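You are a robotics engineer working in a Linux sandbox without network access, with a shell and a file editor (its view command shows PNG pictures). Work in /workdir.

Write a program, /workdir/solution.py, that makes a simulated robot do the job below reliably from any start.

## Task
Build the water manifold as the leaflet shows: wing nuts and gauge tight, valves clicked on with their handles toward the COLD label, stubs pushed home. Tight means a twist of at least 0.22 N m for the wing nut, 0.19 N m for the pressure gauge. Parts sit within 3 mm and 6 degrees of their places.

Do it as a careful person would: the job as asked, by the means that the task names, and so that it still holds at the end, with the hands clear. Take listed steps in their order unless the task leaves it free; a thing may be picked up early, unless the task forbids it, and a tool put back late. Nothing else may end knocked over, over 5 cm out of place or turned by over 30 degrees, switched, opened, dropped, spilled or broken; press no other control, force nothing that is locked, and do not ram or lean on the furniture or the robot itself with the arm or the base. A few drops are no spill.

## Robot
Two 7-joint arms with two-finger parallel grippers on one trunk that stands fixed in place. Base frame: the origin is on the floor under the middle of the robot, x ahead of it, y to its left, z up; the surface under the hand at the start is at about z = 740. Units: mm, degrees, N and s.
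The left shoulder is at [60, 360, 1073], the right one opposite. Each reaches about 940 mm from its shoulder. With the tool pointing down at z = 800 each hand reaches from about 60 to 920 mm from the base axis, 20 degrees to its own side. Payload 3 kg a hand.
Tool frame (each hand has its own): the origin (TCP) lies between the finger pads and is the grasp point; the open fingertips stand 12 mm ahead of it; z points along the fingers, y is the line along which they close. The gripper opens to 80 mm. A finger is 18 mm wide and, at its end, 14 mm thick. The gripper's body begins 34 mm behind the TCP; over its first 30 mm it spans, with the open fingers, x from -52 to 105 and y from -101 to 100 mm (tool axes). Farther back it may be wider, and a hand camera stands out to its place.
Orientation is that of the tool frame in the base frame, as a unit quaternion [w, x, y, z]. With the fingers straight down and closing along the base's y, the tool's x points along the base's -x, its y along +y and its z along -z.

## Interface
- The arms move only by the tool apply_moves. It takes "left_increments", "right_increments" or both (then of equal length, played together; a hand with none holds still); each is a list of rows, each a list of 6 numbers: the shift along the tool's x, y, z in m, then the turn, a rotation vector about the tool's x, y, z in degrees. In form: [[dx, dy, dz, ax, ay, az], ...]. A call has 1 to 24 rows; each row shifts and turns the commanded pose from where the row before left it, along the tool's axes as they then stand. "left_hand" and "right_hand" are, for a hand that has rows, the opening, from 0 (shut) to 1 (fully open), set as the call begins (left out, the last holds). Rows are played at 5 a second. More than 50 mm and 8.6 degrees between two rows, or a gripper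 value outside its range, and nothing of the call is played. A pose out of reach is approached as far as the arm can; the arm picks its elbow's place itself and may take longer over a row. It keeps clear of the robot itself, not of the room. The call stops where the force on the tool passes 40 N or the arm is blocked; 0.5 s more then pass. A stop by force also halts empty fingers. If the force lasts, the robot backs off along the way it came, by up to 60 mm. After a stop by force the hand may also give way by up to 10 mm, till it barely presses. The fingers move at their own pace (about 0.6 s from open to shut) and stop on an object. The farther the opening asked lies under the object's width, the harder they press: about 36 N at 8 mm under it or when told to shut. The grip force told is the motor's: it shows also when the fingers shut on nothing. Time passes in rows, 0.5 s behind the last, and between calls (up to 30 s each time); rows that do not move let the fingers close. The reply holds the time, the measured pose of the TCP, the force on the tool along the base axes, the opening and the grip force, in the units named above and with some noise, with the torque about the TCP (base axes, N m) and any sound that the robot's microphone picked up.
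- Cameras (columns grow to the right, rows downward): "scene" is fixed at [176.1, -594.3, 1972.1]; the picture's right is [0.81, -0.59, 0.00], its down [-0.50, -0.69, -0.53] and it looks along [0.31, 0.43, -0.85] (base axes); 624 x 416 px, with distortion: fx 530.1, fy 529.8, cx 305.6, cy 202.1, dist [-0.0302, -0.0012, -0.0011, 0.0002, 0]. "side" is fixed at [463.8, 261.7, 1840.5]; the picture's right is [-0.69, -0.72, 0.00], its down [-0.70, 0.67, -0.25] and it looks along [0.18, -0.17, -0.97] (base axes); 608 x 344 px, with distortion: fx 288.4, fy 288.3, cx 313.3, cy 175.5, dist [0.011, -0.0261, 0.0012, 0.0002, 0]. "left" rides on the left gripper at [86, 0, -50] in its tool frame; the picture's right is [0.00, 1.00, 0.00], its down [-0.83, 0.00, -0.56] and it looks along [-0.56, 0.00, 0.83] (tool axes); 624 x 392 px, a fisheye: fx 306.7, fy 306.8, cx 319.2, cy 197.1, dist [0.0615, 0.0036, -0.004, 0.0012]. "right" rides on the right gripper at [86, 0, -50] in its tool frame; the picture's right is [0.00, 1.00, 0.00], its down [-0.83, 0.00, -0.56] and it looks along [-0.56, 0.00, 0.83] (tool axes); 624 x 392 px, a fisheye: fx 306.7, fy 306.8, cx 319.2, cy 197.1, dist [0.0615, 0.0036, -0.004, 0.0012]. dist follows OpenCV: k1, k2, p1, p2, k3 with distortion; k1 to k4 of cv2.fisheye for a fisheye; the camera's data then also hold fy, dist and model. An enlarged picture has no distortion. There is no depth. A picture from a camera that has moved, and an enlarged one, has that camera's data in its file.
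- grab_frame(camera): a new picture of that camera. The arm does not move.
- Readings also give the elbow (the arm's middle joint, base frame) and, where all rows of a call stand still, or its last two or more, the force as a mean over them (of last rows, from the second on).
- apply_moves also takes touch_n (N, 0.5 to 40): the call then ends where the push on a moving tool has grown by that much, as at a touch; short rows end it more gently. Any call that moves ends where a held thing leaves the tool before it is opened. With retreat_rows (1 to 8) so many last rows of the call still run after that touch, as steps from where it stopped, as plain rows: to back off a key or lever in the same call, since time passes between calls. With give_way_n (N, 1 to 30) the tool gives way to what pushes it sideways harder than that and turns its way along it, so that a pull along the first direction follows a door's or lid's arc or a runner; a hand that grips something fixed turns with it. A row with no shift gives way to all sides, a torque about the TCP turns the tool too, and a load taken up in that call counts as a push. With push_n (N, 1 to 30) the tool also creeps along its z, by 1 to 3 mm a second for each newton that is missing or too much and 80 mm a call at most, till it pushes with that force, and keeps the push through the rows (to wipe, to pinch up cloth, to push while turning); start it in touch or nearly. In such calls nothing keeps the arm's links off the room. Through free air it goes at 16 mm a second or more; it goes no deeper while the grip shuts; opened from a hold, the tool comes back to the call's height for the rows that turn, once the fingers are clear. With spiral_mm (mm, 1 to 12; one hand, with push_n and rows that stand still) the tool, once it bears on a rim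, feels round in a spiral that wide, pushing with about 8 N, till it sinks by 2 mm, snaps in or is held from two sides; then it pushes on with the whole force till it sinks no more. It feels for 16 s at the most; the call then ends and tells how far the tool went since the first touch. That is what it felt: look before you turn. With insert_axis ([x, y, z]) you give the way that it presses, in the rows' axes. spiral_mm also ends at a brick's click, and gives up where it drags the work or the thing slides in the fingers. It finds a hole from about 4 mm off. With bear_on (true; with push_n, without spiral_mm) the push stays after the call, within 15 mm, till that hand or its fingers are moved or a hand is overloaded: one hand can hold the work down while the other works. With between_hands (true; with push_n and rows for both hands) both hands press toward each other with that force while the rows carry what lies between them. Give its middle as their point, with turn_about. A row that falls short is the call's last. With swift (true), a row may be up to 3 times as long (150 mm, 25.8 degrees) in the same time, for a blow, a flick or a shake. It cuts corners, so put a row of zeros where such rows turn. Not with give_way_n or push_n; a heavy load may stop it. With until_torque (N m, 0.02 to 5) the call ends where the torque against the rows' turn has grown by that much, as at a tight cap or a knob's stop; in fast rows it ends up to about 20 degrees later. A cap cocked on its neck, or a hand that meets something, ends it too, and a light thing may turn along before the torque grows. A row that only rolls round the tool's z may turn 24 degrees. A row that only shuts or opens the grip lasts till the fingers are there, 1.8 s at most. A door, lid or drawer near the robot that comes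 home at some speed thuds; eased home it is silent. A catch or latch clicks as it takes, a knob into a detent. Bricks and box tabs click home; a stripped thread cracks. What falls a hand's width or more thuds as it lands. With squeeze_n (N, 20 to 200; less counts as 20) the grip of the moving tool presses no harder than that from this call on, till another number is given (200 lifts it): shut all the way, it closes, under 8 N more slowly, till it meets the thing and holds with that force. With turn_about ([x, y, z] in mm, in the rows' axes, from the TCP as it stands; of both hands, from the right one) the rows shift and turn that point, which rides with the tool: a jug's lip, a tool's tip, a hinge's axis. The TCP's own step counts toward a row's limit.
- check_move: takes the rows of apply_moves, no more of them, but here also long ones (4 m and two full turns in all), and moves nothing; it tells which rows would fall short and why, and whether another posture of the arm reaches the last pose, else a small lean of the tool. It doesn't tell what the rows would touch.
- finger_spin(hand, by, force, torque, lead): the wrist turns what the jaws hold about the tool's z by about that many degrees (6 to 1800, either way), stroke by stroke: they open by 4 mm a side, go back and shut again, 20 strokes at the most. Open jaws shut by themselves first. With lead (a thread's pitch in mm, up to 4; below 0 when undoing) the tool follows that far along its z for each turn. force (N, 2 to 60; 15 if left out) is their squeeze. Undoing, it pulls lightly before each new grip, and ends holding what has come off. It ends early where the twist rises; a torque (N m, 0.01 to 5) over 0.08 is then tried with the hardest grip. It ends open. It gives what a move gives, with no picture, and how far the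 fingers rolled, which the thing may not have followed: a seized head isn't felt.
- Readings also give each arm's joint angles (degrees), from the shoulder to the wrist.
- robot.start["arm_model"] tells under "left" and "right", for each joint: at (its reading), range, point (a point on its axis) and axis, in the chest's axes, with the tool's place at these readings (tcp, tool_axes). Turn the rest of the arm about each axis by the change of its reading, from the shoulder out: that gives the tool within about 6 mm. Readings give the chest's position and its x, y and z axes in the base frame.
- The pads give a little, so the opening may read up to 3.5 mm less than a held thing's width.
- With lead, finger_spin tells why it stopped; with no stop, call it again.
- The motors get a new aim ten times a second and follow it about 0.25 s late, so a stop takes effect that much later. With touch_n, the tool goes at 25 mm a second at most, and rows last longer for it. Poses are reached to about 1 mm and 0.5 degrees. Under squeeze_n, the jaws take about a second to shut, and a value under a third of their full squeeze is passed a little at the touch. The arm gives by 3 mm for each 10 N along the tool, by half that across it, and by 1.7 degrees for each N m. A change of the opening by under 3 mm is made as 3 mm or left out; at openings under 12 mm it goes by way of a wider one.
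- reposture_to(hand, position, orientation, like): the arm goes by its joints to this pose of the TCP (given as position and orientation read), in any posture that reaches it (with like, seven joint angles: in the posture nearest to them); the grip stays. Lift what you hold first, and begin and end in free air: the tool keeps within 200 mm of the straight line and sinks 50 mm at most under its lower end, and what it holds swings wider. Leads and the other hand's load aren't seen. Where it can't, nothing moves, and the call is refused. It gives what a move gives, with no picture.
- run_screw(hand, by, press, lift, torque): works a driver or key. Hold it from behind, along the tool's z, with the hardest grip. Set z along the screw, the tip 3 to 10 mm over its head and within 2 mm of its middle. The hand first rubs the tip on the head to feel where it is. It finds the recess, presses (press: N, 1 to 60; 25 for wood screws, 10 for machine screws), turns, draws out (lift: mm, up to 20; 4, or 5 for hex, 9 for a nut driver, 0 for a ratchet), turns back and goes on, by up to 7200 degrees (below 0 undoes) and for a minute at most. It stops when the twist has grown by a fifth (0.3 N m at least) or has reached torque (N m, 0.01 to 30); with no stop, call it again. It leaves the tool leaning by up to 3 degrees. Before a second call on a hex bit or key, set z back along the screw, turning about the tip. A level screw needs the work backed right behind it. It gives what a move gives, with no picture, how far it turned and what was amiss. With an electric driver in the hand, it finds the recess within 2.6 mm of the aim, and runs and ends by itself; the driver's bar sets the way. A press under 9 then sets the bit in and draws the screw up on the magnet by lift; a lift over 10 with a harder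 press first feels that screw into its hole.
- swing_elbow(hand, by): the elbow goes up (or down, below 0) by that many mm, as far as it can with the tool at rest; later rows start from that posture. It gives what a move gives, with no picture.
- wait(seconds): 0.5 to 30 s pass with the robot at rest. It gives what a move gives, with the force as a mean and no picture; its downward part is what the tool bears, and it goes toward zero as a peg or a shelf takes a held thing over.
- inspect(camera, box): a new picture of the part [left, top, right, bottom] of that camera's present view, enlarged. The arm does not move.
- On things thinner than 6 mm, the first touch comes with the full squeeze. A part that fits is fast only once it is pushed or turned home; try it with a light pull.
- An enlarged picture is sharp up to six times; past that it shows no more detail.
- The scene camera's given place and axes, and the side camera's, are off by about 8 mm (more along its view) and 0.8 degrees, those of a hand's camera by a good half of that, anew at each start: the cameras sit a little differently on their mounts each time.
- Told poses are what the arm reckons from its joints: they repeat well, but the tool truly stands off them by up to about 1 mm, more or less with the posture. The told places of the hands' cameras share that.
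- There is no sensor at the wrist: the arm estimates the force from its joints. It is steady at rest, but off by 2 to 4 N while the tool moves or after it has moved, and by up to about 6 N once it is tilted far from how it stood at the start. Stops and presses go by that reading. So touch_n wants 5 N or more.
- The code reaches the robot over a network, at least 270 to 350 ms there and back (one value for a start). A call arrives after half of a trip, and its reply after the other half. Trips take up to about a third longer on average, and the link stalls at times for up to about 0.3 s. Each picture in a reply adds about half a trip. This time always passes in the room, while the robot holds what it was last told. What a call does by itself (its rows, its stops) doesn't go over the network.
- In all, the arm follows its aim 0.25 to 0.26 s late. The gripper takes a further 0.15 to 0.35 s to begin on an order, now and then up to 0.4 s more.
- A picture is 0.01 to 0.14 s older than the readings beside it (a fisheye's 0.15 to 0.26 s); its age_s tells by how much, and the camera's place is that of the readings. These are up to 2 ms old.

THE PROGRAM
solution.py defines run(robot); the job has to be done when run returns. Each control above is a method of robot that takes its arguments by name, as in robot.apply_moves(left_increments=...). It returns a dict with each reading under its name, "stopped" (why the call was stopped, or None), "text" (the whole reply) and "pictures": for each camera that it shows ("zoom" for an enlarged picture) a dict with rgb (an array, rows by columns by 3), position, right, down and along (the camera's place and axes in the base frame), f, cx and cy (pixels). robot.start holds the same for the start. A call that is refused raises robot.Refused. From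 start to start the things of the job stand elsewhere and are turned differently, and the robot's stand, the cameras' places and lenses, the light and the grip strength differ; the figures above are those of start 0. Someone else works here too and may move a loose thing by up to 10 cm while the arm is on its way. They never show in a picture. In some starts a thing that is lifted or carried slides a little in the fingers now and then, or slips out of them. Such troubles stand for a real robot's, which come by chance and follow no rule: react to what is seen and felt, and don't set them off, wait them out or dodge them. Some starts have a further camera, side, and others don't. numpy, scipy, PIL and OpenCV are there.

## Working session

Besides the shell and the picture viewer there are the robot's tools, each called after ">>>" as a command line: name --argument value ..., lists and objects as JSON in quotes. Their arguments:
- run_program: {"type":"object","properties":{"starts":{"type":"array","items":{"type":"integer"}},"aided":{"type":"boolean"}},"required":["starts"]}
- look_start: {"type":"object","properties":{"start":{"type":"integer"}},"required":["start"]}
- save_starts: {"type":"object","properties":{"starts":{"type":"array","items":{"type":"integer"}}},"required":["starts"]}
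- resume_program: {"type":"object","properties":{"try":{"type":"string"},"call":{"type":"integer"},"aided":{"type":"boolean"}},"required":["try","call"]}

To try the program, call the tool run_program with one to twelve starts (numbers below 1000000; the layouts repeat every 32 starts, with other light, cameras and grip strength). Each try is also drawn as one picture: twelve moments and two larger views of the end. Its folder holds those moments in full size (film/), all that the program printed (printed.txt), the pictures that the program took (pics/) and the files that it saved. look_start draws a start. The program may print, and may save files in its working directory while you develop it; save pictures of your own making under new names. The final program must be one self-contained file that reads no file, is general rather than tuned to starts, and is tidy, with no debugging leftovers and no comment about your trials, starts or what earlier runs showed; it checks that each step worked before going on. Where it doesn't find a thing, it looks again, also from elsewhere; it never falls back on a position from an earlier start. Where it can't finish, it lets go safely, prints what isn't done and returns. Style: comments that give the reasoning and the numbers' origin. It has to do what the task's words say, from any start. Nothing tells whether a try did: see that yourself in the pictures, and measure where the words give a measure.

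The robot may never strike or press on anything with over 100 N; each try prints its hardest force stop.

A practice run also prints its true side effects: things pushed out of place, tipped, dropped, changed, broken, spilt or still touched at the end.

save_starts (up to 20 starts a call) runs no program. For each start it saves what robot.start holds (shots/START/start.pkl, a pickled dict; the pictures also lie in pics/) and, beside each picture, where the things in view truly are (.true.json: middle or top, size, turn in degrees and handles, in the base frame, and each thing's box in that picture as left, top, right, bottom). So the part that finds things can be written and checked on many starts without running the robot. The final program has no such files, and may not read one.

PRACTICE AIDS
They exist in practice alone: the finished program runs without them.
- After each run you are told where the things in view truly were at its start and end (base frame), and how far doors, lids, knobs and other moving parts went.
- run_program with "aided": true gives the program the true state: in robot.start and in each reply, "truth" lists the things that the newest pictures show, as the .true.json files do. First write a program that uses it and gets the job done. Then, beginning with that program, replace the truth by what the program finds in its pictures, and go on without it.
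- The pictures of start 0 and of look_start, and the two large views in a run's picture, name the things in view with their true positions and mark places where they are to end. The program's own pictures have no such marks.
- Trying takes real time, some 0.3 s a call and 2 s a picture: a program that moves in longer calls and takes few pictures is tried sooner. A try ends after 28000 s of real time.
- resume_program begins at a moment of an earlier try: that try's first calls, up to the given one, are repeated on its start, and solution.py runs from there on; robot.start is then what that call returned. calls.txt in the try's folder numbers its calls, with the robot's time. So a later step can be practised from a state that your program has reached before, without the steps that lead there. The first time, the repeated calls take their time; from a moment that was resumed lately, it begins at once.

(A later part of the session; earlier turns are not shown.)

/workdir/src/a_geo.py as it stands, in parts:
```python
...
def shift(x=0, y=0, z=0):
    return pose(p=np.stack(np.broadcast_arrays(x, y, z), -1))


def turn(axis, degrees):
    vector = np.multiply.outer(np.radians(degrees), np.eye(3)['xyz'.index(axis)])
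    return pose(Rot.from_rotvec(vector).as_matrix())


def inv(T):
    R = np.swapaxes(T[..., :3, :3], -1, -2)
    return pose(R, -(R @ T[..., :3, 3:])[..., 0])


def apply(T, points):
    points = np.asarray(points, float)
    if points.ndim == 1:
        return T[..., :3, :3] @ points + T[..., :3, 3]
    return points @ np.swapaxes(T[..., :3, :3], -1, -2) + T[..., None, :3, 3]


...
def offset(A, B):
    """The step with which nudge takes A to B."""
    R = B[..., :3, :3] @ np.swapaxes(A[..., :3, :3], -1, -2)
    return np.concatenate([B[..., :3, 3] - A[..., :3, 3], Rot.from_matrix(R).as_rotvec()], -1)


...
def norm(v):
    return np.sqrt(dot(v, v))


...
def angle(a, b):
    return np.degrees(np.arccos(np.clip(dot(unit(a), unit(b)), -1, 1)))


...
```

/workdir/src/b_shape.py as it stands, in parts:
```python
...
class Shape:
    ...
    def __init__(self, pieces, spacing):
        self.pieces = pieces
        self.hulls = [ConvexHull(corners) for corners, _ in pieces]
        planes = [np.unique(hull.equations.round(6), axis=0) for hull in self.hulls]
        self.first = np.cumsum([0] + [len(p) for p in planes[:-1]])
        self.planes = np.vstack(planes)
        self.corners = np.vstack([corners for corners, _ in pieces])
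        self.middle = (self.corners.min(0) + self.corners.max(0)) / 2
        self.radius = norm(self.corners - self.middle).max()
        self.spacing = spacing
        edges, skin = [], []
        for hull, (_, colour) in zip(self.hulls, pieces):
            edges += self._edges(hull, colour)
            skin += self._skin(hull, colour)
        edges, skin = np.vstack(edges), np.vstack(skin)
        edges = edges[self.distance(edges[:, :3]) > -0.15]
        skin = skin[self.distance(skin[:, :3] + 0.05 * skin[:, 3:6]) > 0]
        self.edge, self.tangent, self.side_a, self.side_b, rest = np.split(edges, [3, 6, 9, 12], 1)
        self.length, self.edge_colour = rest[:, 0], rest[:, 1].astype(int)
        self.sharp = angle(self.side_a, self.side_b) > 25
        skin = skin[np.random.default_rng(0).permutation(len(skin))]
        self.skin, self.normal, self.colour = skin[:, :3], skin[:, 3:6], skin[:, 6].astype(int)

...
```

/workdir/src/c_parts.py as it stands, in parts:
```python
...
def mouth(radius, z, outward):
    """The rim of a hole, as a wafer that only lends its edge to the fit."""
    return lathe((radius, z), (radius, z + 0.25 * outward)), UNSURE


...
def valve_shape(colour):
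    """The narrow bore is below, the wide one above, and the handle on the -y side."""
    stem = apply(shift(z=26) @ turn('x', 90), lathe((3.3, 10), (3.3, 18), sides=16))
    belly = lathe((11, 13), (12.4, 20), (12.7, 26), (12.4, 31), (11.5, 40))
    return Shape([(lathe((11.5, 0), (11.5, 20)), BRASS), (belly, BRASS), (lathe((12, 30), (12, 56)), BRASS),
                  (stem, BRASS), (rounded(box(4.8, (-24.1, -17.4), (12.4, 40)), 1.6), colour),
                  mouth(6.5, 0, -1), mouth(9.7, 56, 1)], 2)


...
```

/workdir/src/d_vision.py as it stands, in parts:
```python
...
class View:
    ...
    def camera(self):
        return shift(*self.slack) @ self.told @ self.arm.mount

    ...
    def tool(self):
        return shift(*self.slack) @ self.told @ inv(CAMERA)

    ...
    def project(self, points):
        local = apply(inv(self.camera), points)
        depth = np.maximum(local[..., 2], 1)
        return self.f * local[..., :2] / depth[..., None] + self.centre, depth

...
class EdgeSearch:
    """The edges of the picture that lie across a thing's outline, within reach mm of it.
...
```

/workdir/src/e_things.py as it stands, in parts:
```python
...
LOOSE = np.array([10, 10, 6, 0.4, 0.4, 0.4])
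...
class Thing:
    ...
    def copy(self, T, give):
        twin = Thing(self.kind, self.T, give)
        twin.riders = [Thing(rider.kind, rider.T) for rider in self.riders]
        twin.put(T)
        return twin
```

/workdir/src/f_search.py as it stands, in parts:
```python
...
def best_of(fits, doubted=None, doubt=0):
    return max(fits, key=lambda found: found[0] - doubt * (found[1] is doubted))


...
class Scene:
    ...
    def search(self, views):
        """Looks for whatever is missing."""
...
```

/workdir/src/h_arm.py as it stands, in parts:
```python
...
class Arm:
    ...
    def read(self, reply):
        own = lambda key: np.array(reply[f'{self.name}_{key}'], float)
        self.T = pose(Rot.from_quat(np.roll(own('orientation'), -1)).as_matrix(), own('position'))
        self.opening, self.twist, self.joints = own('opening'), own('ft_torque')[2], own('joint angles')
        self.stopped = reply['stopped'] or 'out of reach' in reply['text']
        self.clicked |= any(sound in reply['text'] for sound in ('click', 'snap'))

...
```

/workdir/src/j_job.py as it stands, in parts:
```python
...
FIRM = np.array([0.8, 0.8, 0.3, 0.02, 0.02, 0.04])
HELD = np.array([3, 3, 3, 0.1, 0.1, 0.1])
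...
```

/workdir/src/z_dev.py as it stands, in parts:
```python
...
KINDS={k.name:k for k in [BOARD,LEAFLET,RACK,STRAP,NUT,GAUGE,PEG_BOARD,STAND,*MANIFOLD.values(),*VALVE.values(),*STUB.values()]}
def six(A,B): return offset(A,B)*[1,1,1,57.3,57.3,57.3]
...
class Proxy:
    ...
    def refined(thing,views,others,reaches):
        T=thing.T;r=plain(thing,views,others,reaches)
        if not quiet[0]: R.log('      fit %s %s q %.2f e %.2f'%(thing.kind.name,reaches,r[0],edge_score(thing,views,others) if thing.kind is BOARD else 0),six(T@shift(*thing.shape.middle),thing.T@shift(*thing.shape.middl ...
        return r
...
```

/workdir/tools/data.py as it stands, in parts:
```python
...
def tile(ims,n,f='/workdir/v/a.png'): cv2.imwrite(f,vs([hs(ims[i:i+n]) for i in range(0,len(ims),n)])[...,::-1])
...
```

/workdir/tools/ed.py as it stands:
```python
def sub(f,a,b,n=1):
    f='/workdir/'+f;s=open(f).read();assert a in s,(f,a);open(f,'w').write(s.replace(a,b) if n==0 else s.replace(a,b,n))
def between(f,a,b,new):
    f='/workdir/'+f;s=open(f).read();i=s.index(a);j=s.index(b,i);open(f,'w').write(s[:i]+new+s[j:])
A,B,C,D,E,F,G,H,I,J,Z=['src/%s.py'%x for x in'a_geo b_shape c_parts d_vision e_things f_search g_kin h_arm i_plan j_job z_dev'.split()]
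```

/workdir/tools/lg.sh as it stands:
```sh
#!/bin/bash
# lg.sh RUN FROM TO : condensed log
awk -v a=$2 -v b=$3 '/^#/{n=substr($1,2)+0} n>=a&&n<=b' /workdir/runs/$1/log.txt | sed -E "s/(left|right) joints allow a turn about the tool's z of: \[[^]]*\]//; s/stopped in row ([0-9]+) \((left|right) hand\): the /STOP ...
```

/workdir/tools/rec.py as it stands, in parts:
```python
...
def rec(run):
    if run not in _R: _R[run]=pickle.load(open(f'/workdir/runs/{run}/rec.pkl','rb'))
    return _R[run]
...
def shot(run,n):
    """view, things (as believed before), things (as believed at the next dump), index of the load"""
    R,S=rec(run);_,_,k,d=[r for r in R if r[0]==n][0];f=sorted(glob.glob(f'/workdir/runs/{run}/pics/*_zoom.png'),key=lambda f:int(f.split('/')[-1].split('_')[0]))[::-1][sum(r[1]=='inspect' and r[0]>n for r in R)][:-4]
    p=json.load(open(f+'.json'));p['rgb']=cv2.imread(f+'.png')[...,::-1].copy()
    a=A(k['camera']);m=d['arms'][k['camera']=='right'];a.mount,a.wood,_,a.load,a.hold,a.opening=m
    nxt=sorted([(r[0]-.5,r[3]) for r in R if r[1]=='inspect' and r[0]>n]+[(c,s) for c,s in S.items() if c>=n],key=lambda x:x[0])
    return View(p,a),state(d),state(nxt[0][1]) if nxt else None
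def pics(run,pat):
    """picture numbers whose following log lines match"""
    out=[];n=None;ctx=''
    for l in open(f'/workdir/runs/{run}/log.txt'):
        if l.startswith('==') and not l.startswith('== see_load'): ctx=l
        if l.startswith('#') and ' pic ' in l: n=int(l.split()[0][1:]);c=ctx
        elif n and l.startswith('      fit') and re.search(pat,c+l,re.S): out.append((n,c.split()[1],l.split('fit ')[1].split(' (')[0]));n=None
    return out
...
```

View /workdir/v/a.png

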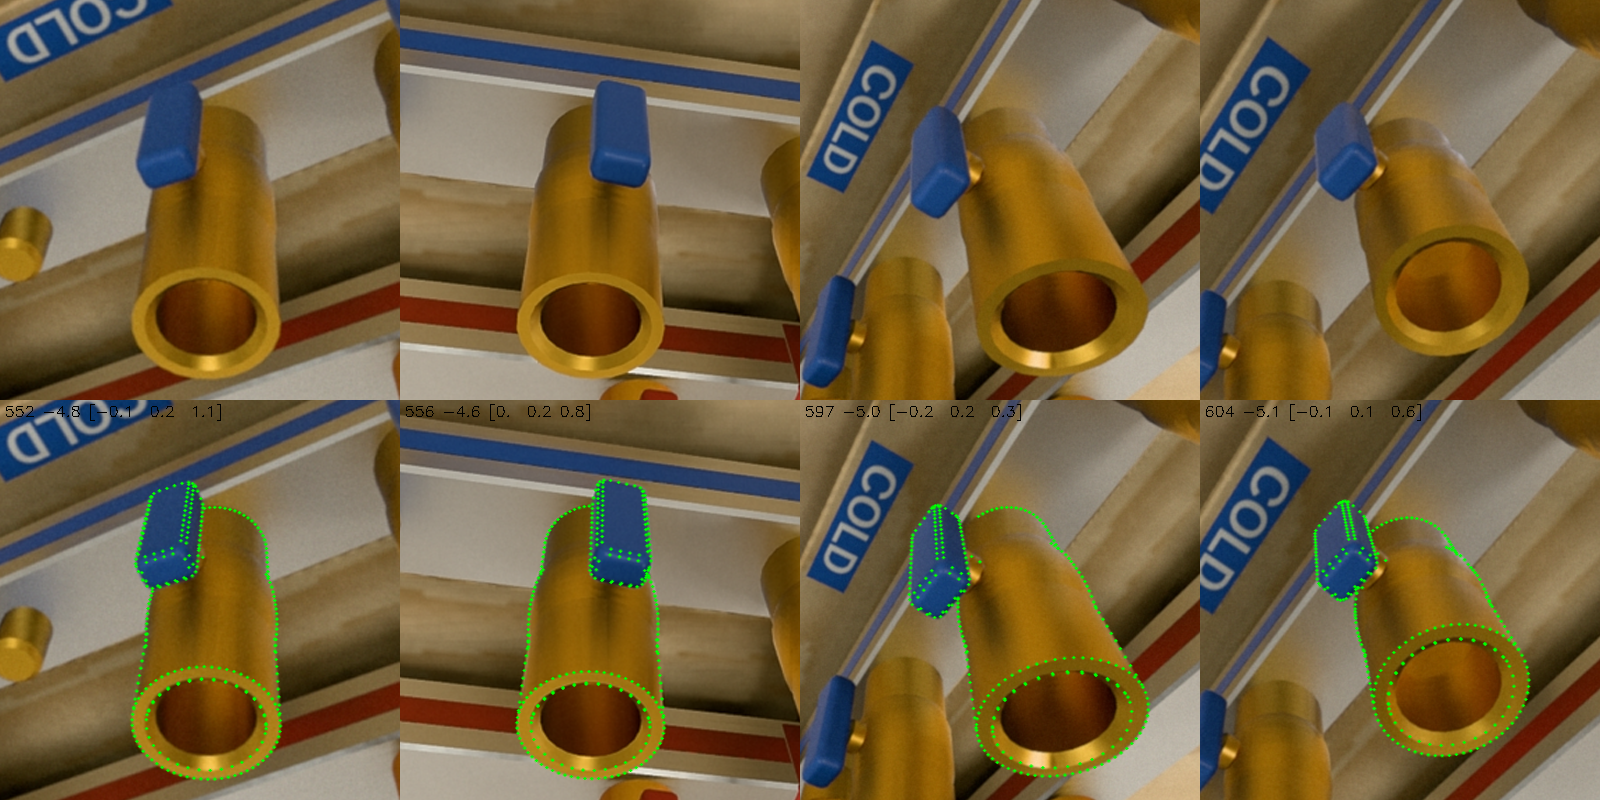

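```bash
cd /workdir && python3 - <<'E'
exec(open('/workdir/tools/ed.py').read())
sub(B,"self.side_b) > 25","self.side_b) > 38")
E
cat > tools/crop.py <<'E'
exec(open('/workdir/tools/rec.py').read())
def target(run,n,pat):
    """view, the thing that picture n was about (as fitted afterwards), the others"""
    v,th,nx=shot(run,n);nx=nx if nx and len(nx)==len(th) else th
    if v.arm.load is not None: t=nx[v.arm.load]
    else: t=min([t for t in nx if re.search(pat,t.kind.name)],key=lambda t:norm(v.project(t.middle)[0]-312))
    return v,t,[o for o in nx if o is not t]
def crop(v,f,others,label='',size=400,rad=None):
    c,d=v.project(f.middle);r=(rad or f.shape.radius+4)*v.f/d;k=size/(2*r)
    M=np.array([[k,0,size/2-k*c[0]],[0,k,size/2-k*c[1]]])
    im=cv2.warpAffine(v.rgb,M,(size,size),flags=cv2.INTER_CUBIC);im2=im.copy()
    es=EdgeSearch(f,v,others,1,f.middle)
    if es.count:
        for p in v.project(es.points)[0]*k+M[:,2]: cv2.circle(im2,tuple((p*16).astype(int)),16,(0,255,0),-1,cv2.LINE_AA,4)
    cv2.putText(im2,label,(4,16),0,.5,(255,255,255),3);cv2.putText(im2,label,(4,16),0,.5,(0,0,0),1)
    return np.vstack([im,im2])
def show(ims,n=4): tile(ims,n)
E
cat > /tmp/t.py <<'E'
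exec(open('/workdir/tools/crop.py').read())
run='033_start102';print([p for p in pics(run,'fit \w+ valve')])
E
python3 /tmp/t.py; tools/lg.sh 033_start102 452 470
```

```text
[(398, 'see_loose', 'red valve'), (402, 'set_down', 'red valve'), (411, 'see_loose', 'red valve'), (415, 'line_up', 'red valve'), (417, 'line_up', 'red valve'), (423, 'see_seated', 'red valve'), (425, 'see_loose', 'blue valve'), (429, 'set_down', 'blue valve'), (434, 'see_loose', 'blue valve'), (438, 'set_down', 'blue valve'), (443, 'see_loose', 'blue valve'), (447, 'line_up', 'blue valve'), (449, 'line_up', 'blue valve'), (455, 'see_seated', 'blue valve'), (458, 'see_loose', 'blue valve'), (462, 'set_down', 'blue valve'), (496, 'see_loose', 'blue valve'), (500, 'set_down', 'blue valve'), (505, 'see_loose', 'blue valve'), (538, 'see_loose', 'blue valve'), (542, 'line_up', 'blue valve'), (544, 'line_up', 'blue valve'), (550, 'see_seated', 'blue valve'), (552, 'see_seated', 'blue valve'), (555, 'see_seated', 'blue valve'), (557, 'see_seated', 'blue valve'), (559, 'see_seated', 'blue valve'), (562, 'see_seated', 'blue valve'), (564, 'see_loose', 'blue valve'), (566, 'see_loose', 'blue valve'), (568, 'see_loose', 'blue valve'), (572, 'set_down', 'blue valve'), (580, 'see_loose', 'blue valve'), (582, 'see_loose', 'blue valve'), (586, 'set_down', 'blue valve'), (591, 'see_loose', 'blue valve'), (595, 'set_down', 'blue valve'), (603, 'see_loose', 'blue valve'), (607, 'line_up', 'blue valve'), (609, 'line_up', 'blue valve'), (615, 'see_seated', 'blue valve'), (617, 'see_seated', 'blue valve'), (620, 'see_seated', 'blue valve'), (622, 'see_seated', 'blue valve'), (625, 'see_seated', 'blue valve'), (629, 'see_loose', 'red valve'), (633, 'set_down', 'red valve'), (638, 'see_loose', 'red valve'), (642, 'set_down',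 'red valve'), (647, 'see_loose', 'red valve'), (652, 'line_up', 'red valve'), (654, 'line_up', 'red valve'), (660, 'see_seated', 'red valve'), (670, 'line_up', 'red valve'), (711, 'line_up', 'blue valve'), (733, 'line_up', 'red valve'), (763, 'line_up', 'blue valve')]
#452 t 1087.1 r n11 d21 a0 touch_n: 26 p [611.8 61.1 838.5] F [ 3.1 2.4 -1.3] Mz 0.23 o 23.8 heard: snap STOP11 force
#453 t 1088.6 r n1 d0 a0 hand: 0.42 p [609.6 60.2 838 ] F [-1.6 2.4 -1.9] Mz 0.25 o 33.8 
#454 t 1090.5 r n5 d48 a0 p [610.3 60.4 885.9] F [ 0.3 -0.2 0.6] Mz 0.30 o 33.8 
 fit board (6, 3) q 0.50 e 0.71 [-0.5 0 1.4 -0.4 0 -0.1]
 fit blue valve (5, 2) q 0.50 [ 0.8 0.1 -0.6 0.5 -0.2 2.1]
== pick @455 t 1090 left blue valve at [651.3 201.8 758.9] lean 5/20 to [527.9 244.5 758.1] bench cost 15.2
#456 cpu 2.8 t 1098.4 r n19 d670 a28 p [ 420.5 -560.7 1048.4] F [ 1.6 1.3 -0.4] Mz 0.34 o 33.8 
#457 t 1102.3 l n15 d489 a80 hand: 1.0 p [649.6 204.9 829.1] F [-0.4 -0.9 -2.5] Mz 0.08 o 79.9 
== see_loose @457 t 1102 left 
 fit blue valve (10, 5) q 0.55 [-0.6 0.5 -0.2 0.8 0 0.4]
 fit blue valve (6, 3) q 0.39 [-0.7 -0.5 0.2 -4.5 2 -2.7]
 fit blue valve (6, 3) q 0.50 [0 0.5 -1.8 19 3.7 0.7]
 fit blue valve (6, 3) q 0.55 [0 0 0 0.1 0 0 ]
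 fit blue valve (6, 3) q 0.20 [0 0.1 0.1 -1.8 -0.3 -0.1]
 fit blue valve (6, 3) q 0.20 [0 0.1 0.6 6.3 1.2 0.2]
 fit blue valve (6, 3) q 0.22 [0 0.2 -0.3 -3.3 -0.6 -0.1]
 fit blue valve (6, 3) q 0.30 [-0.3 -1.4 0 0 0 -1 ]
#459 t 1108.2 l n8 d61 a14 touch_n: 8, hand: 0.82 p [649.2 205.9 768.8] F [ 0.7 -1.6 -0.3] Mz 0.03 o 65.9 
#460 t 1110.0 l n1 d0 a0 hand: 0.0 p [649.1 205.9 768.9] F [ 0.1 -1.6 -0.3] Mz 0.03 o 55.9 
== set_down @460 t 1110 left blue valve at [650 206.3 757.5] lean 19/30 to [527.9 235.5 758.1] bench cost 15.0
#461 t 1112.9 l n10 d229 a50 p [499.7 232.1 836.7] F [-0.7 1.3 -0.9] Mz 0.03 o 55.9 
 fit blue valve (3, 2) q 0.14 [ 1.1 0.2 -0.1 -0.9 0.1 0.2]
 fit blue valve (6, 3) q 0.15 [ 1.4 -0.4 -1 -8.6 0.3 -0.1]
 fit blue valve (10, 5) q 0.46 [ 0.4 -2.3 -2.3 -32.4 0.5 -0.8]
 fit blue valve (10, 5) q 0.12 [ 2.9 -2.2 2.9 80.1 1.6 -2.5]
 fit blue valve (10, 5) q 0.71 [ 0.5 -0.5 0 -24.6 0.8 -0.7]
#463 t 1118.4 l n12 d83 a44 touch_n: 8 p [499 229.4 778 ] F [3.5 2.5 2.5] Mz 0.36 o 55.9 STOP8 force
!! SETBACK the blue valve met something on its way down
== free_hand @463 t 1118 left
#464 t 1119.8 l n3 d0 a0 p [499 229.5 778 ] F [3.4 1.6 1.5] Mz 0.37 o 55.9 
#465 t 1121.7 l n5 d74 a0 p [498.3 229.3 852.3] F [ 0.5 3.7 -0.6] Mz 0.23 o 55.9 
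#466 t 1125.5 l n13 d21 a93 p [500.6 243.1 842.4] F [-0.3 0.6 -3.2] Mz 0.09 o 55.9 
#467 t 1131.7 l n24 d87 a0 touch_n: 8 p [500.5 243.4 769.8] F [ 0 -1.9 -0.4] Mz 0.00 o 55.9 STOP19 force
#468 t 1133.2 l n1 d0 a0 hand: 0.82 p [500.4 243.3 769.7] F [-0.4 -2.4 -0.9] Mz 0.03 o 65.9 
#469 t 1135.0 l n5 d61 a0 p [499.7 243.1 830.2] F [ 0.2 -0.2 -2.8] Mz 0.00 o 65.9 
== free_hand @469 t 1135 right
#470 t 1136.3 r n1 d0 a0 hand: 0.55 p [ 420.6 -560.2 1048.4] F [ 1.7 -0.1 -0.7] Mz 0.30 o 43.7 /tmp/t.py:2: SyntaxWarning: invalid escape sequence '\w'
  run='033_start102';print([p for p in pics(run,'fit \w+ valve')])
```

```bash
cd /workdir && cat > /tmp/t.py <<'E'
exec(open('/workdir/tools/crop.py').read())
ims=[]
for run in ['033_start102','033_start98','033_start114','033_start116']:
    R,S=rec(run);P=[r for r in R if r[1]=='inspect'];allr=sorted([(r[0]-.5,r[3]) for r in P]+list(S.items()),key=lambda x:x[0])
    for r in P:
        a=r[3]['arms'][r[2]['camera']=='right']
        if a[3] is None: continue
        nx=[d for c,d in allr if c>r[0]-.4]
        if not nx: continue
        b=nx[0]['arms'][r[2]['camera']=='right']
        d=offset(inv(a[4]),inv(b[4]));sw=angle(a[4][:3,2],b[4][:3,2])
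        k=KINDS[r[3]['things'][a[3]][0]];m=apply(inv(b[4]),k.shape.middle)-apply(inv(a[4]),k.shape.middle)
        if sw>4 or norm(m)>3: print(run,r[0],k.name,'swing %.0f'%sw,m,'o',a[5])
E
python3 /tmp/t.py
```

```text
033_start102 104 strap swing 5 [0.65 0.41 1.76] o 23.2
033_start102 462 blue valve swing 45 [-4.26  0.54  0.51] o 55.9
033_start98 435 blue valve swing 5 [ 1.1   0.07 -0.28] o 22.3
033_start98 780 blue stub swing 0 [ 2.46  0.02 -2.11] o 14.9
033_start114 59 strap swing 0 [-3.25 -0.12 -0.44] o 23.6
033_start114 82 strap swing 0 [-3.31 -0.08 -1.61] o 23.6
033_start114 103 wing nut swing 8 [ 0.63  0.48 -0.38] o 12.2
033_start116 50 hot manifold swing 6 [-2.66 -2.27  7.43] o 12.4
033_start116 460 red valve swing 14 [-0.44 -0.29 -2.12] o 23.4
```

```bash
cd /workdir && cat > /tmp/t2.py <<'E'
exec(open('/workdir/tools/crop.py').read())
ims=[];run='033_start102'
for n in (398,411,434,443,415,447,542,607):
    v,t,o=target(run,n,'valve');s,f=refined(t.copy(t.T,HELD),[v],o,(4,2));ims.append(crop(v,f,o,'%d q%.2f %s'%(n,s,six(t.T,f.T)),size=390))
show(ims)
E
python3 /tmp/t2.py
```

```text
(no output)
```

View /workdir/v/a.png

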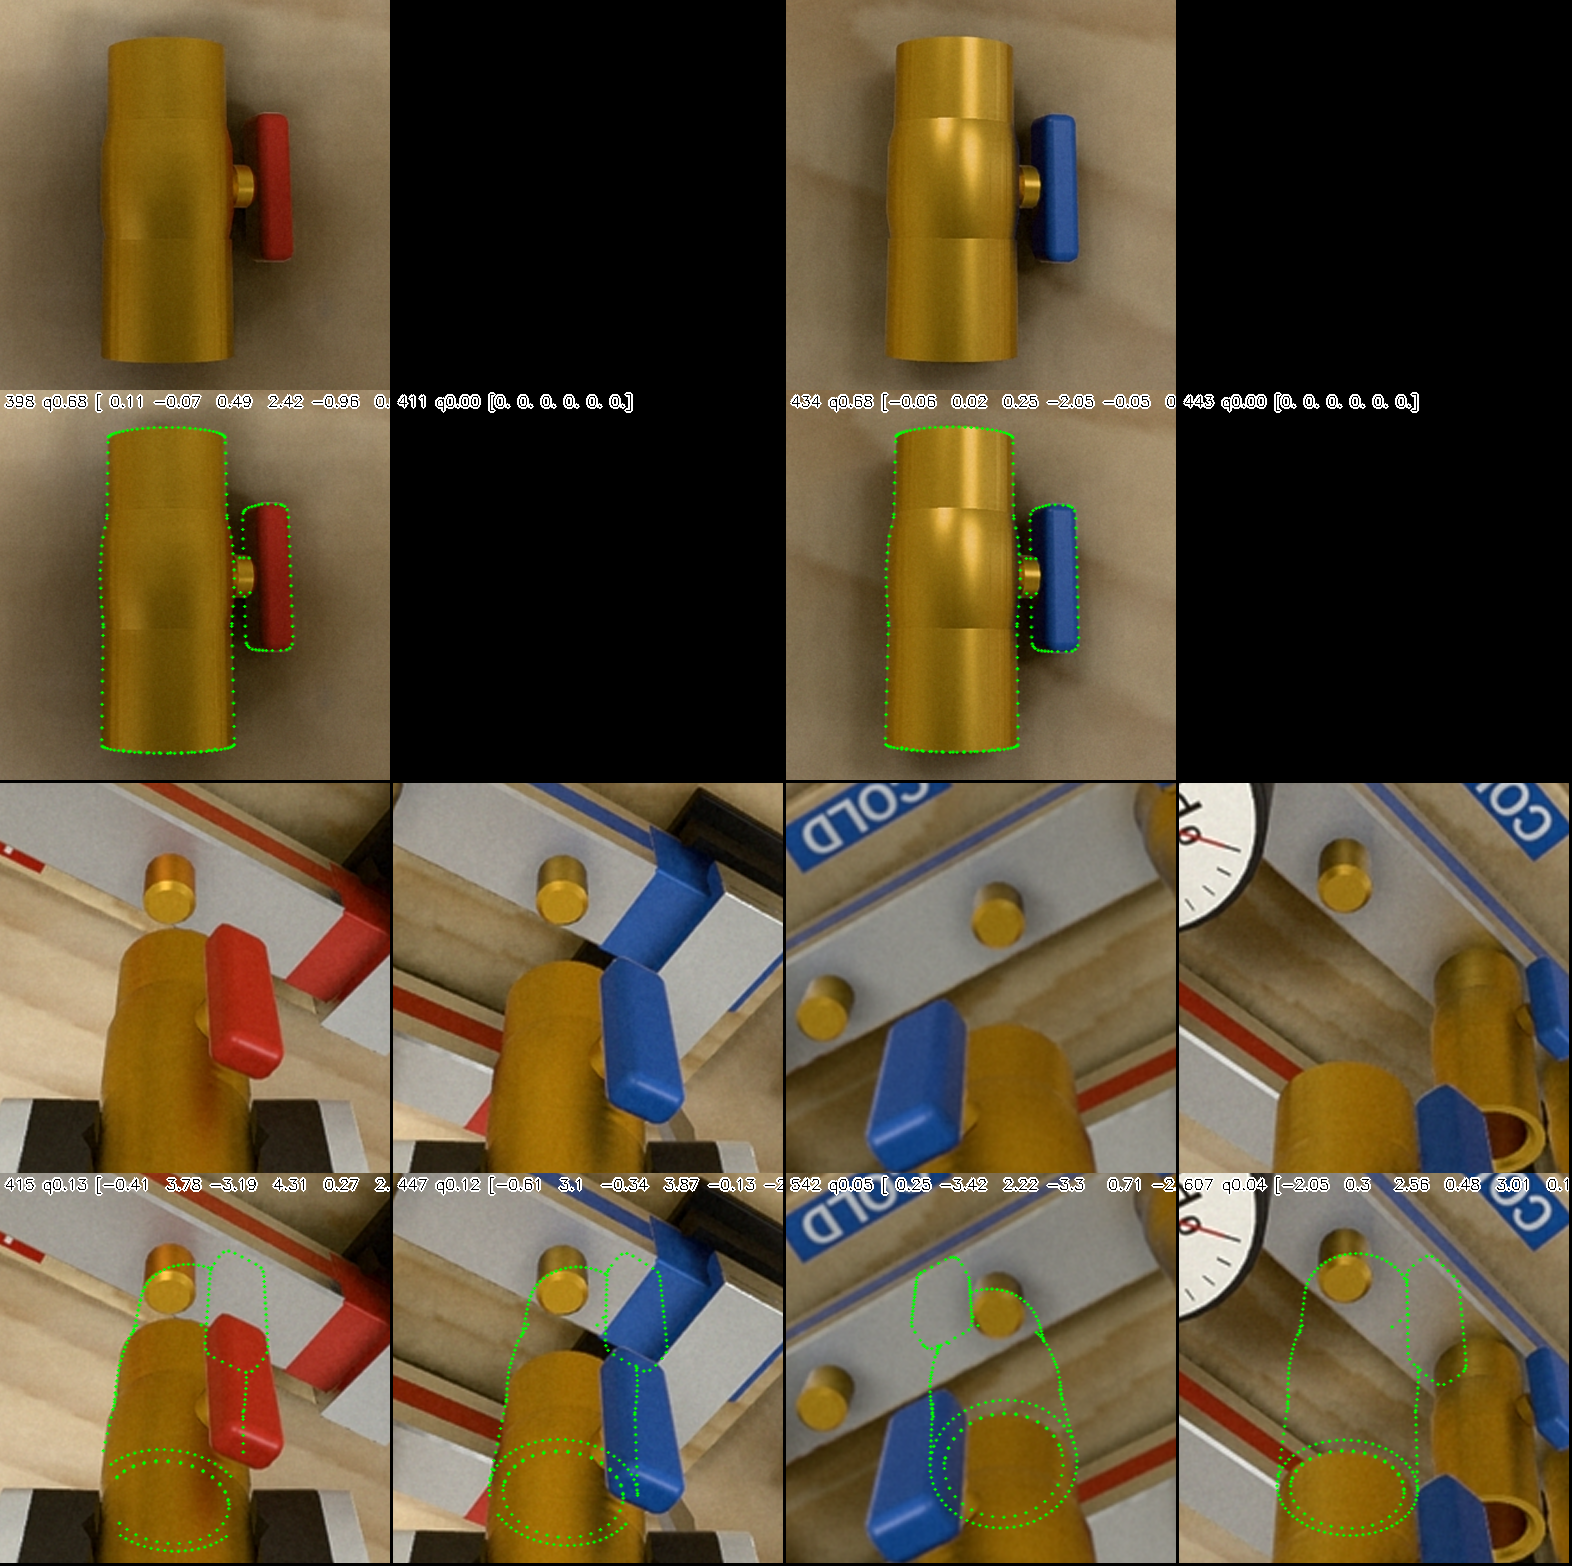

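```bash
cd /workdir && python3 - <<'E'
s=open('tools/crop.py').read()
s=s.replace("if v.arm.load is not None: t=nx[v.arm.load]","if v.arm.load is not None: nx=th;t=th[v.arm.load];t.T=v.tool@inv(v.arm.hold)")
s=s.replace("key=lambda t:norm(v.project(t.middle)[0]-312))","key=lambda t:angle(t.middle-v.camera[:3,3],v.camera[:3,:3]@np.r_[(312-v.centre)/v.f,1]))")
open('tools/crop.py','w').write(s)
E
cat > /tmp/t2.py <<'E'
exec(open('/workdir/tools/crop.py').read())
for run in ['033_start102','033_start98','033_start114','033_start116']:
  for n,what,k in pics(run,r'(line_up|set_down).*fit \w+ valve'):
    v,t,o=target(run,n,'valve')
    if v.arm.load is None or 'valve' not in t.kind.name: continue
    out=[]
    for g,r in((FIRM,(3,2)),(HELD,(6,3))):
        s,f=refined(t.copy(t.T,g),[v],o,r);M=shift(*t.shape.middle);out.append('q%.2f %s'%(s,six(inv(v.tool)@t.T@M,inv(v.tool)@f.T@M).round(1)))
    print(run[9:],n,what,*out)
E
python3 /tmp/t2.py | head -70
```

```text
102 402 set_down q0.74 [-0.1 -0.2  0.2  1.6 -0.1 -0.2] q0.74 [-0.1 -0.2  0.3  1.6  0.1 -0.2]
102 415 line_up q0.75 [-0.1  0.3 -0.4  0.2 -0.4 -0.4] q0.75 [-0.1  0.3 -0.4  0.2 -0.4 -0.4]
102 417 line_up q0.74 [ 0.1  0.  -0.1  0.1 -0.4 -0.2] q0.74 [ 0.1  0.1 -0.1  0.1 -0.4 -0.2]
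102 429 set_down q0.34 [-0.7  0.3 -0.3  0.3  2.2  0.5] q0.28 [-5.4  0.3  2.8 -2.6 -5.5 -0.1]
102 438 set_down q0.69 [-0.7  0.5  0.1  0.8 -0.4  1. ] q0.70 [-0.7  0.5  0.1  0.9 -0.5  1. ]
102 447 line_up q0.76 [ 0.2  0.4 -1.2  0.2 -0.3  0.8] q0.76 [ 0.3  0.4 -1.3  0.2 -0.3  0.8]
102 449 line_up q0.74 [ 0.3  0.  -1.5  0.2  0.3 -0.3] q0.74 [ 0.4  0.  -1.5  0.2  0.3 -0.3]
102 462 set_down q0.16 [ 0.1  0.9  0.3  0.2 -1.  -0.1] q0.19 [-0.7  1.2  0.6  0.2 -6.3 -0. ]
102 500 set_down q0.72 [-0.9  0.3  0.1  1.4 -0.5  0.7] q0.72 [-0.9  0.3  0.1  1.4 -0.6  0.7]
102 542 line_up q0.68 [ 0.1 -0.1 -0.3  0.2 -0.3  0.2] q0.67 [ 0.3 -0.1 -0.4  0.3 -0.3  0.3]
102 544 line_up q0.69 [ 0.2  0.3 -1.4 -0.3  1.   0.8] q0.68 [ 0.2  0.3 -1.5 -0.3  1.   0.8]
102 572 set_down q0.45 [ 0.2 -0.  -0.5 -0.7  3.1  0.2] q0.49 [ 1.6 -0.1 -1.8 -0.7  2.4  0.3]
102 586 set_down q0.55 [ 0.2  0.1  0.   0.8 -0.1 -0.5] q0.55 [ 0.2  0.1  0.   0.8 -0.1 -0.5]
102 595 set_down q0.70 [ 0.3 -0.   0.8  0.6 -0.1 -0.7] q0.70 [ 0.3 -0.   0.8  0.6 -0.1 -0.7]
102 607 line_up q0.75 [-0.7  0.2  0.5  0.9  0.2  0.9] q0.75 [-0.7  0.2  0.6  0.9  0.3  0.9]
102 609 line_up q0.74 [ 0.2 -0.   0.2 -0.1 -2.2  1.6] q0.74 [ 0.2 -0.   0.2 -0.1 -2.2  1.6]
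102 633 set_down q0.58 [ 0.6 -0.1 -0.3  0.6 -0.1 -0.3] q0.58 [ 0.6 -0.1 -0.4  0.6 -0.1 -0.3]
102 642 set_down q0.79 [-0.  -0.1 -0.3  1.  -0.1  0.4] q0.79 [-0.  -0.1 -0.3  1.  -0.1  0.4]
102 652 line_up q0.71 [ 0.2  0.   0.5  0.  -0.1 -0.6] q0.71 [ 0.2  0.   0.5  0.  -0.1 -0.6]
102 654 line_up q0.72 [ 0.1  0.1  0.1  0.  -0.3  0.2] q0.72 [ 0.1  0.1  0.1  0.  -0.3  0.2]
98 435 set_down q0.31 [-0.6  0.1 -0.  -0.5  0.   0.9] q0.35 [ 1.1  0.1 -0.3 -0.2  4.9  0.9]
98 445 set_down q0.69 [-0.5  0.5  0.2  1.5  0.4  1.2] q0.69 [-0.5  0.5  0.3  1.3  0.8  1.1]
98 455 line_up q0.69 [-0.5  0.2  0.5  0.4 -0.5 -0.4] q0.69 [-0.5  0.2  0.5  0.4 -0.5 -0.4]
98 457 line_up q0.73 [ 0.  -0.2 -0.1  0.2 -0.2 -1.1] q0.73 [ 0.  -0.2 -0.1  0.2 -0.2 -1.1]
98 469 set_down q0.50 [-1.   1.6  0.3 -0.3 -0.4 -0.6] q0.50 [-1.   1.8  0.4 -0.3  0.3 -0.6]
98 478 set_down q0.79 [-0.2  0.3 -0.   1.1  0.4 -0. ] q0.79 [-0.2  0.3 -0.   1.1  0.4 -0. ]
98 491 line_up q0.77 [ 0.3  0.4 -0.5 -0.1 -0.2 -0.9] q0.76 [ 0.3  0.4 -0.5 -0.1 -0.2 -0.9]
98 493 line_up q0.72 [ 0.1  0.1  0.   0.1 -0.4 -0. ] q0.72 [ 0.1  0.1  0.   0.1 -0.4 -0. ]
98 508 set_down q0.39 [ 1.9 -0.2 -0.9 -0.5  0.6  0.1] q0.40 [ 2.  -0.2 -1.1  0.9  0.7 -0.2]
98 552 set_down q0.70 [ 0.2  0.2  0.4  2.4 -0.8  2.2] q0.70 [ 0.2  0.2  0.4  2.4 -0.8  2.2]
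98 565 line_up q0.71 [ 0.8 -0.3 -0.7  0.  -0.2 -0.9] q0.70 [ 0.8 -0.3 -0.7 -0.  -0.2 -0.9]
98 567 line_up q0.74 [ 0.1  0.1 -0.  -0.2 -0.  -0.2] q0.74 [ 0.1  0.1 -0.  -0.2 -0.  -0.2]
98 580 set_down q0.58 [ 0.2  0.6  1.1 -0.1 -2.6 -0.5] q0.58 [ 0.2  0.6  1.1 -0.1 -2.6 -0.5]
98 590 set_down q0.72 [ 0.5  0.7 -0.4  0.8 -0.4  1.3] q0.72 [ 0.5  0.7 -0.4  0.8 -0.3  1.3]
98 600 line_up q0.75 [ 0.2  0.3 -0.4 -0.1  0.1  0. ] q0.75 [ 0.2  0.3 -0.4 -0.1  0.1  0. ]
98 602 line_up q0.72 [ 0.2 -0.  -0.9  0.2  0.5  1.4] q0.72 [ 0.2 -0.  -0.9  0.2  0.6  1.4]
98 614 set_down q0.55 [ 0.4  0.6 -0.2  1.1  0.   0.4] q0.55 [ 0.4  0.6 -0.3  1.1  0.   0.4]
98 623 set_down q0.72 [ 0.1  0.2  0.1  1.   0.1 -0.3] q0.72 [ 0.   0.2  0.2  1.   0.1 -0.3]
98 635 line_up q0.73 [ 0.4  0.3 -0.2  0.1 -0.5 -0.2] q0.73 [ 0.4  0.3 -0.2  0.1 -0.5 -0.2]
98 637 line_up q0.71 [ 0.7  0.  -0.1 -0.2 -2.8  1.7] q0.71 [ 0.7  0.  -0.1 -0.2 -2.8  1.7]
114 371 set_down q0.67 [-0.4  0.6 -0.3  1.3  0.2  1. ] q0.67 [-0.4  0.6 -0.3  1.4  0.2  1. ]
114 381 line_up q0.69 [-0.3  0.3  0.  -0.2 -0.4 -0.8] q0.69 [-0.3  0.3  0.  -0.2 -0.5 -0.8]
114 383 line_up q0.71 [-0.1  0.2  0.   0.3 -0.5  1.2] q0.71 [-0.1  0.2  0.   0.3 -0.5  1.2]
114 395 set_down q0.74 [-0.6 -0.1  0.2  0.1 -5.5  0.2] q0.73 [-0.8  0.1  0.3 -0.2 -5.8 -0.4]
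114 404 set_down q0.78 [-0.9  0.5  0.2  0.8  0.7  0.7] q0.78 [-0.9  0.5  0.2  0.8  0.8  0.7]
114 414 line_up q0.66 [-0.3  0.3 -0.6  0.1 -0.8 -0.2] q0.66 [-0.3  0.3 -0.7  0.  -0.8 -0.2]
114 416 line_up q0.68 [ 1.1  0.1 -2.2 -0.1  0.3  0.2] q0.68 [ 1.2  0.1 -2.2 -0.1  0.3  0.2]
114 428 set_down q0.77 [-0.4  0.2  0.3 -1.   1.1 -0.4] q0.77 [-0.4  0.3  0.3 -1.4  1.1 -0.9]
114 437 set_down q0.70 [-0.1  0.   0.3  0.8  0.5 -0.7] q0.70 [-0.1  0.   0.4  0.8  0.5 -0.7]
114 446 line_up q0.69 [-0.1  0.1  0.   0.7 -0.4  0.7] q0.69 [-0.1  0.1  0.   0.7 -0.4  0.7]
114 448 line_up q0.71 [-0.1  0.3 -0.   0.3 -0.5  1.1] q0.71 [-0.1  0.3 -0.   0.2 -0.5  1.1]
114 462 set_down q0.75 [-1.6 -0.1  0.9  0.2 -2.1  0.6] q0.75 [-1.6 -0.1  1.   0.2 -2.1  0.7]
114 471 set_down q0.68 [-0.4  0.3  0.4  0.8  0.   0.1] q0.68 [-0.4  0.3  0.4  0.8  0.1  0.1]
114 481 line_up q0.57 [ 0.4  0.1 -0.3  1.2  0.4 -6. ] q0.63 [ 0.8  0.  -0.4  1.8  0.3 -8.2]
114 483 line_up q0.63 [ 0.4  0.  -1.4  0.   1.  -0.1] q0.63 [ 0.4  0.  -1.5 -0.   0.9 -0.2]
114 495 set_down q0.57 [ 1.   0.4 -0.9  1.4 -0.7  0.1] q0.57 [ 1.   0.4 -0.9  1.5 -0.7  0.1]
114 504 set_down q0.77 [ 0.4 -0.3  0.7  2.4  0.4 -0.5] q0.77 [ 0.4 -0.3  0.7  2.4  0.5 -0.5]
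114 514 line_up q0.70 [ 0.1  0.3  0.  -0.1 -0.5  0. ] q0.70 [ 0.1  0.3  0.  -0.1 -0.6 -0. ]
114 516 line_up q0.70 [ 0.1  0.   0.   0.1 -0.4  0.8] q0.70 [ 0.1  0.  -0.   0.1 -0.4  0.8]
116 392 set_down q0.70 [-1.4  0.2  1.3  0.6 -3.6  0.6] q0.70 [-1.4  0.2  1.3  0.6 -3.8  0.6]
116 404 line_up q0.72 [ 0.1  0.7 -0.5 -0.2  0.   2.4] q0.72 [ 0.1  0.7 -0.5 -0.2  0.   2.4]
116 406 line_up q0.72 [ 0.1  0.2 -0.  -0.3 -0.1  2.2] q0.72 [ 0.1  0.2 -0.  -0.3 -0.1  2.2]
116 423 set_down q0.48 [ 0.6 -0.1  0.4 -0.5 -1.6  0.5] q0.48 [ 0.6 -0.1  0.3 -0.7 -1.6  0.4]
116 434 set_down q0.68 [ 0.1  0.3  0.2  1.6 -0.8  0.4] q0.68 [ 0.1  0.3  0.2  1.6 -0.8  0.3]
116 445 line_up q0.71 [ 0.2  0.4 -0.6  0.1 -0.5 -0.8] q0.71 [ 0.2  0.4 -0.6  0.1 -0.5 -0.8]
116 447 line_up q0.72 [-0.2  0.2 -0.1 -0.2 -0.4  1.3] q0.72 [-0.2  0.2 -0.1 -0.2 -0.4  1.3]
116 460 set_down q0.47 [ 0.6 -0.  -0.1 -0.6  1.   0.1] q0.48 [ 0.8 -0.  -0.3 -0.6  0.9  0.1]
116 495 set_down q0.72 [ 0.3  0.6  0.9 -1.6  0.1 -1. ] q0.72 [ 0.3  0.6  0.9 -1.6  0.2 -1. ]
116 509 line_up q0.79 [ 0.1  0.6 -0.6  0.1 -0.3  1.2] q0.79 [ 0.1  0.6 -0.6  0.1 -0.3  1.3]
116 511 line_up q0.75 [-0.1  0.1  0.1  0.1 -0.1 -0.1] q0.75 [-0.1  0.1  0.1  0.1 -0.1 -0.1]
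```

```bash
cd /workdir && cat > /tmp/t2.py <<'E'
exec(open('/workdir/tools/crop.py').read())
ims=[]
for run,n in [('033_start102',429),('033_start98',435),('033_start98',508),('033_start102',572)]:
    v,t,o=target(run,n,'valve')
    F=[refined(t.copy(t.T,FIRM),[v],o,(3,2))]+[refined(t.copy(v.tool@turn('y',s)@inv(v.arm.hold),LOOSE),[v],o,(10,5)) for s in(0,20,-20)]
    M=shift(*t.shape.middle)
    print(n,v.opening,*['q%.2f %s'%(s,six(inv(v.tool)@t.T@M,inv(v.tool)@f.T@M).round(1)) for s,f in F],sep='\n  ')
    s,f=best_of(F);ims.append(crop(v,f,o,'%d q%.2f'%(n,s),size=390,rad=45))
show(ims)
E
python3 /tmp/t2.py
```

```text
429
  22.4
  q0.34 [-0.7  0.3 -0.3  0.3  2.2  0.5]
  q0.28 [-5.3  0.4  2.6 -3.8 -5.5 -0.3]
  q0.28 [-0.1  0.1  1.5 -3.2  7.   0.5]
  q0.34 [  2.4   0.5  -3.1 -17.9   3.7  -2. ]
435
  22.3
  q0.31 [-0.6  0.1 -0.  -0.5  0.   0.9]
  q0.31 [-1.4 -0.3  2.  -2.3  6.8  1.2]
  q0.32 [-1.4 -0.8  3.1 11.1  6.9  3.9]
  q0.32 [ 4.5  0.  -1.   0.8 11.3  1.1]
508
  23.0
  q0.39 [ 1.9 -0.2 -0.9 -0.5  0.6  0.1]
  q0.25 [ 7.6  0.4 -4.   6.   6.  -3.4]
  q0.33 [ 1.2 -0.3  1.5 -3.5  3.5  1.2]
  q0.40 [ 2.  -0.3 -1.2  1.6  0.7 -0.4]
572
  22.4
  q0.45 [ 0.2 -0.  -0.5 -0.7  3.1  0.2]
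  q0.49 [ 1.6 -0.1 -1.7 -1.5  2.4 -0. ]
  q0.22 [ 0.1 -0.1 -1.2  1.4  2.9  1.2]
  q0.27 [ 1.4 -0.7 -1.5 -7.3  0.  -5.1]
```

View /workdir/v/a.png

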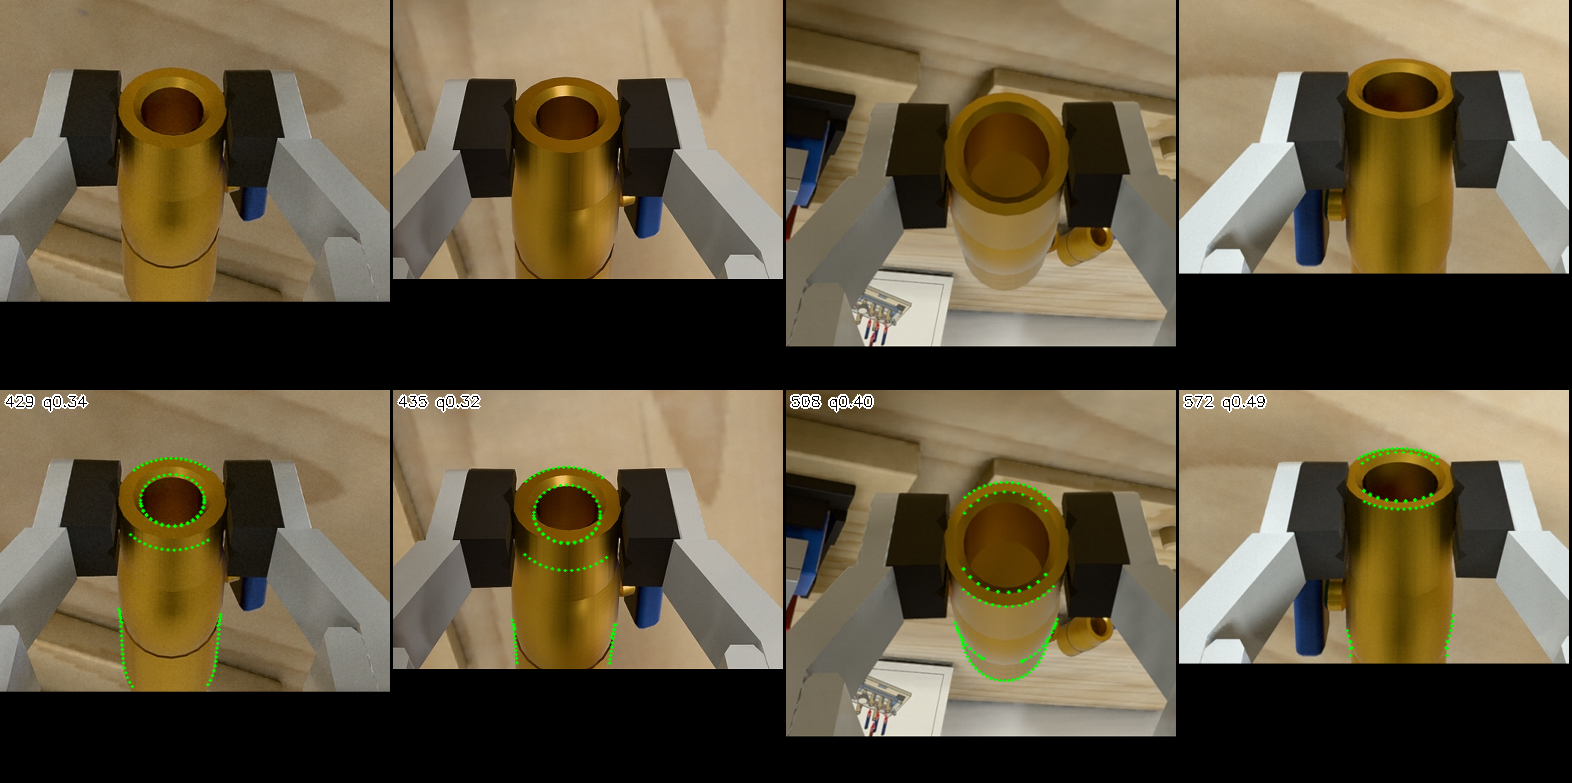

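```bash
cd /workdir && python3 - <<'E'
exec(open('/workdir/tools/ed.py').read())
sub(C,"mouth(6.5, 0, -1), mouth(9.7, 56, 1)","mouth(8, 0, -1), mouth(9.7, 56, 1)")
E
python3 /tmp/t2.py; cat > /tmp/t3.py <<'E'
exec(open('/workdir/tools/crop.py').read())
ims=[];run='033_start116'
for pat,pick in (('stub',[0,2,3]),('gauge',[0,-1]),('nut',[0,-1]),('strap',[3])):
    P=pics(run,r'fit [\w ]*'+pat)
    for i in pick:
        n=P[i][0];v,t,o=target(run,n,pat);s,f=refined(t.copy(t.T,HELD),[v],o,(4,2));ims.append(crop(v,f,o,'%d q%.2f'%(n,s),size=390))
show(ims)
E
python3 /tmp/t3.py
```

```text
429
  22.4
  q0.42 [ 0.1  0.2 -0.2  0.4  0.7  0.5]
  q0.41 [ 0.1  0.4 -0.9 -8.1  0.6 -0.9]
  q0.23 [ 9.4 -0.  -0.8  1.4 20.3  0.9]
  q0.39 [ -0.1   0.5  -1.8 -20.1   0.5  -3.3]
435
  22.3
  q0.41 [-0.3  0.1 -0.1 -0.1  0.9  1. ]
  q0.39 [-0.3  0.1 -0.2 -1.9  0.8  0.4]
  q0.27 [-16.8  -0.3   9.2   7.4  -1.    3.4]
  q0.27 [ 3.4  0.2 -1.3 -0.2  7.3  1.1]
508
  23.0
  q0.37 [ 1.9 -0.2 -0.9 -0.5  0.6  0.1]
  q0.23 [ 7.6  0.4 -4.   6.   6.  -3.4]
  q0.31 [ 1.2 -0.3  1.5 -3.5  3.5  1.2]
  q0.38 [ 2.  -0.3 -1.2  1.6  0.7 -0.4]
572
  22.4
  q0.44 [ 0.2 -0.  -0.5 -0.7  3.1  0.2]
  q0.49 [ 1.6 -0.1 -1.7 -1.5  2.4 -0. ]
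  q0.22 [ 0.1 -0.1 -1.2  1.4  2.9  1.2]
  q0.28 [ 1.4 -0.7 -1.5 -7.3  0.  -5.1]
```

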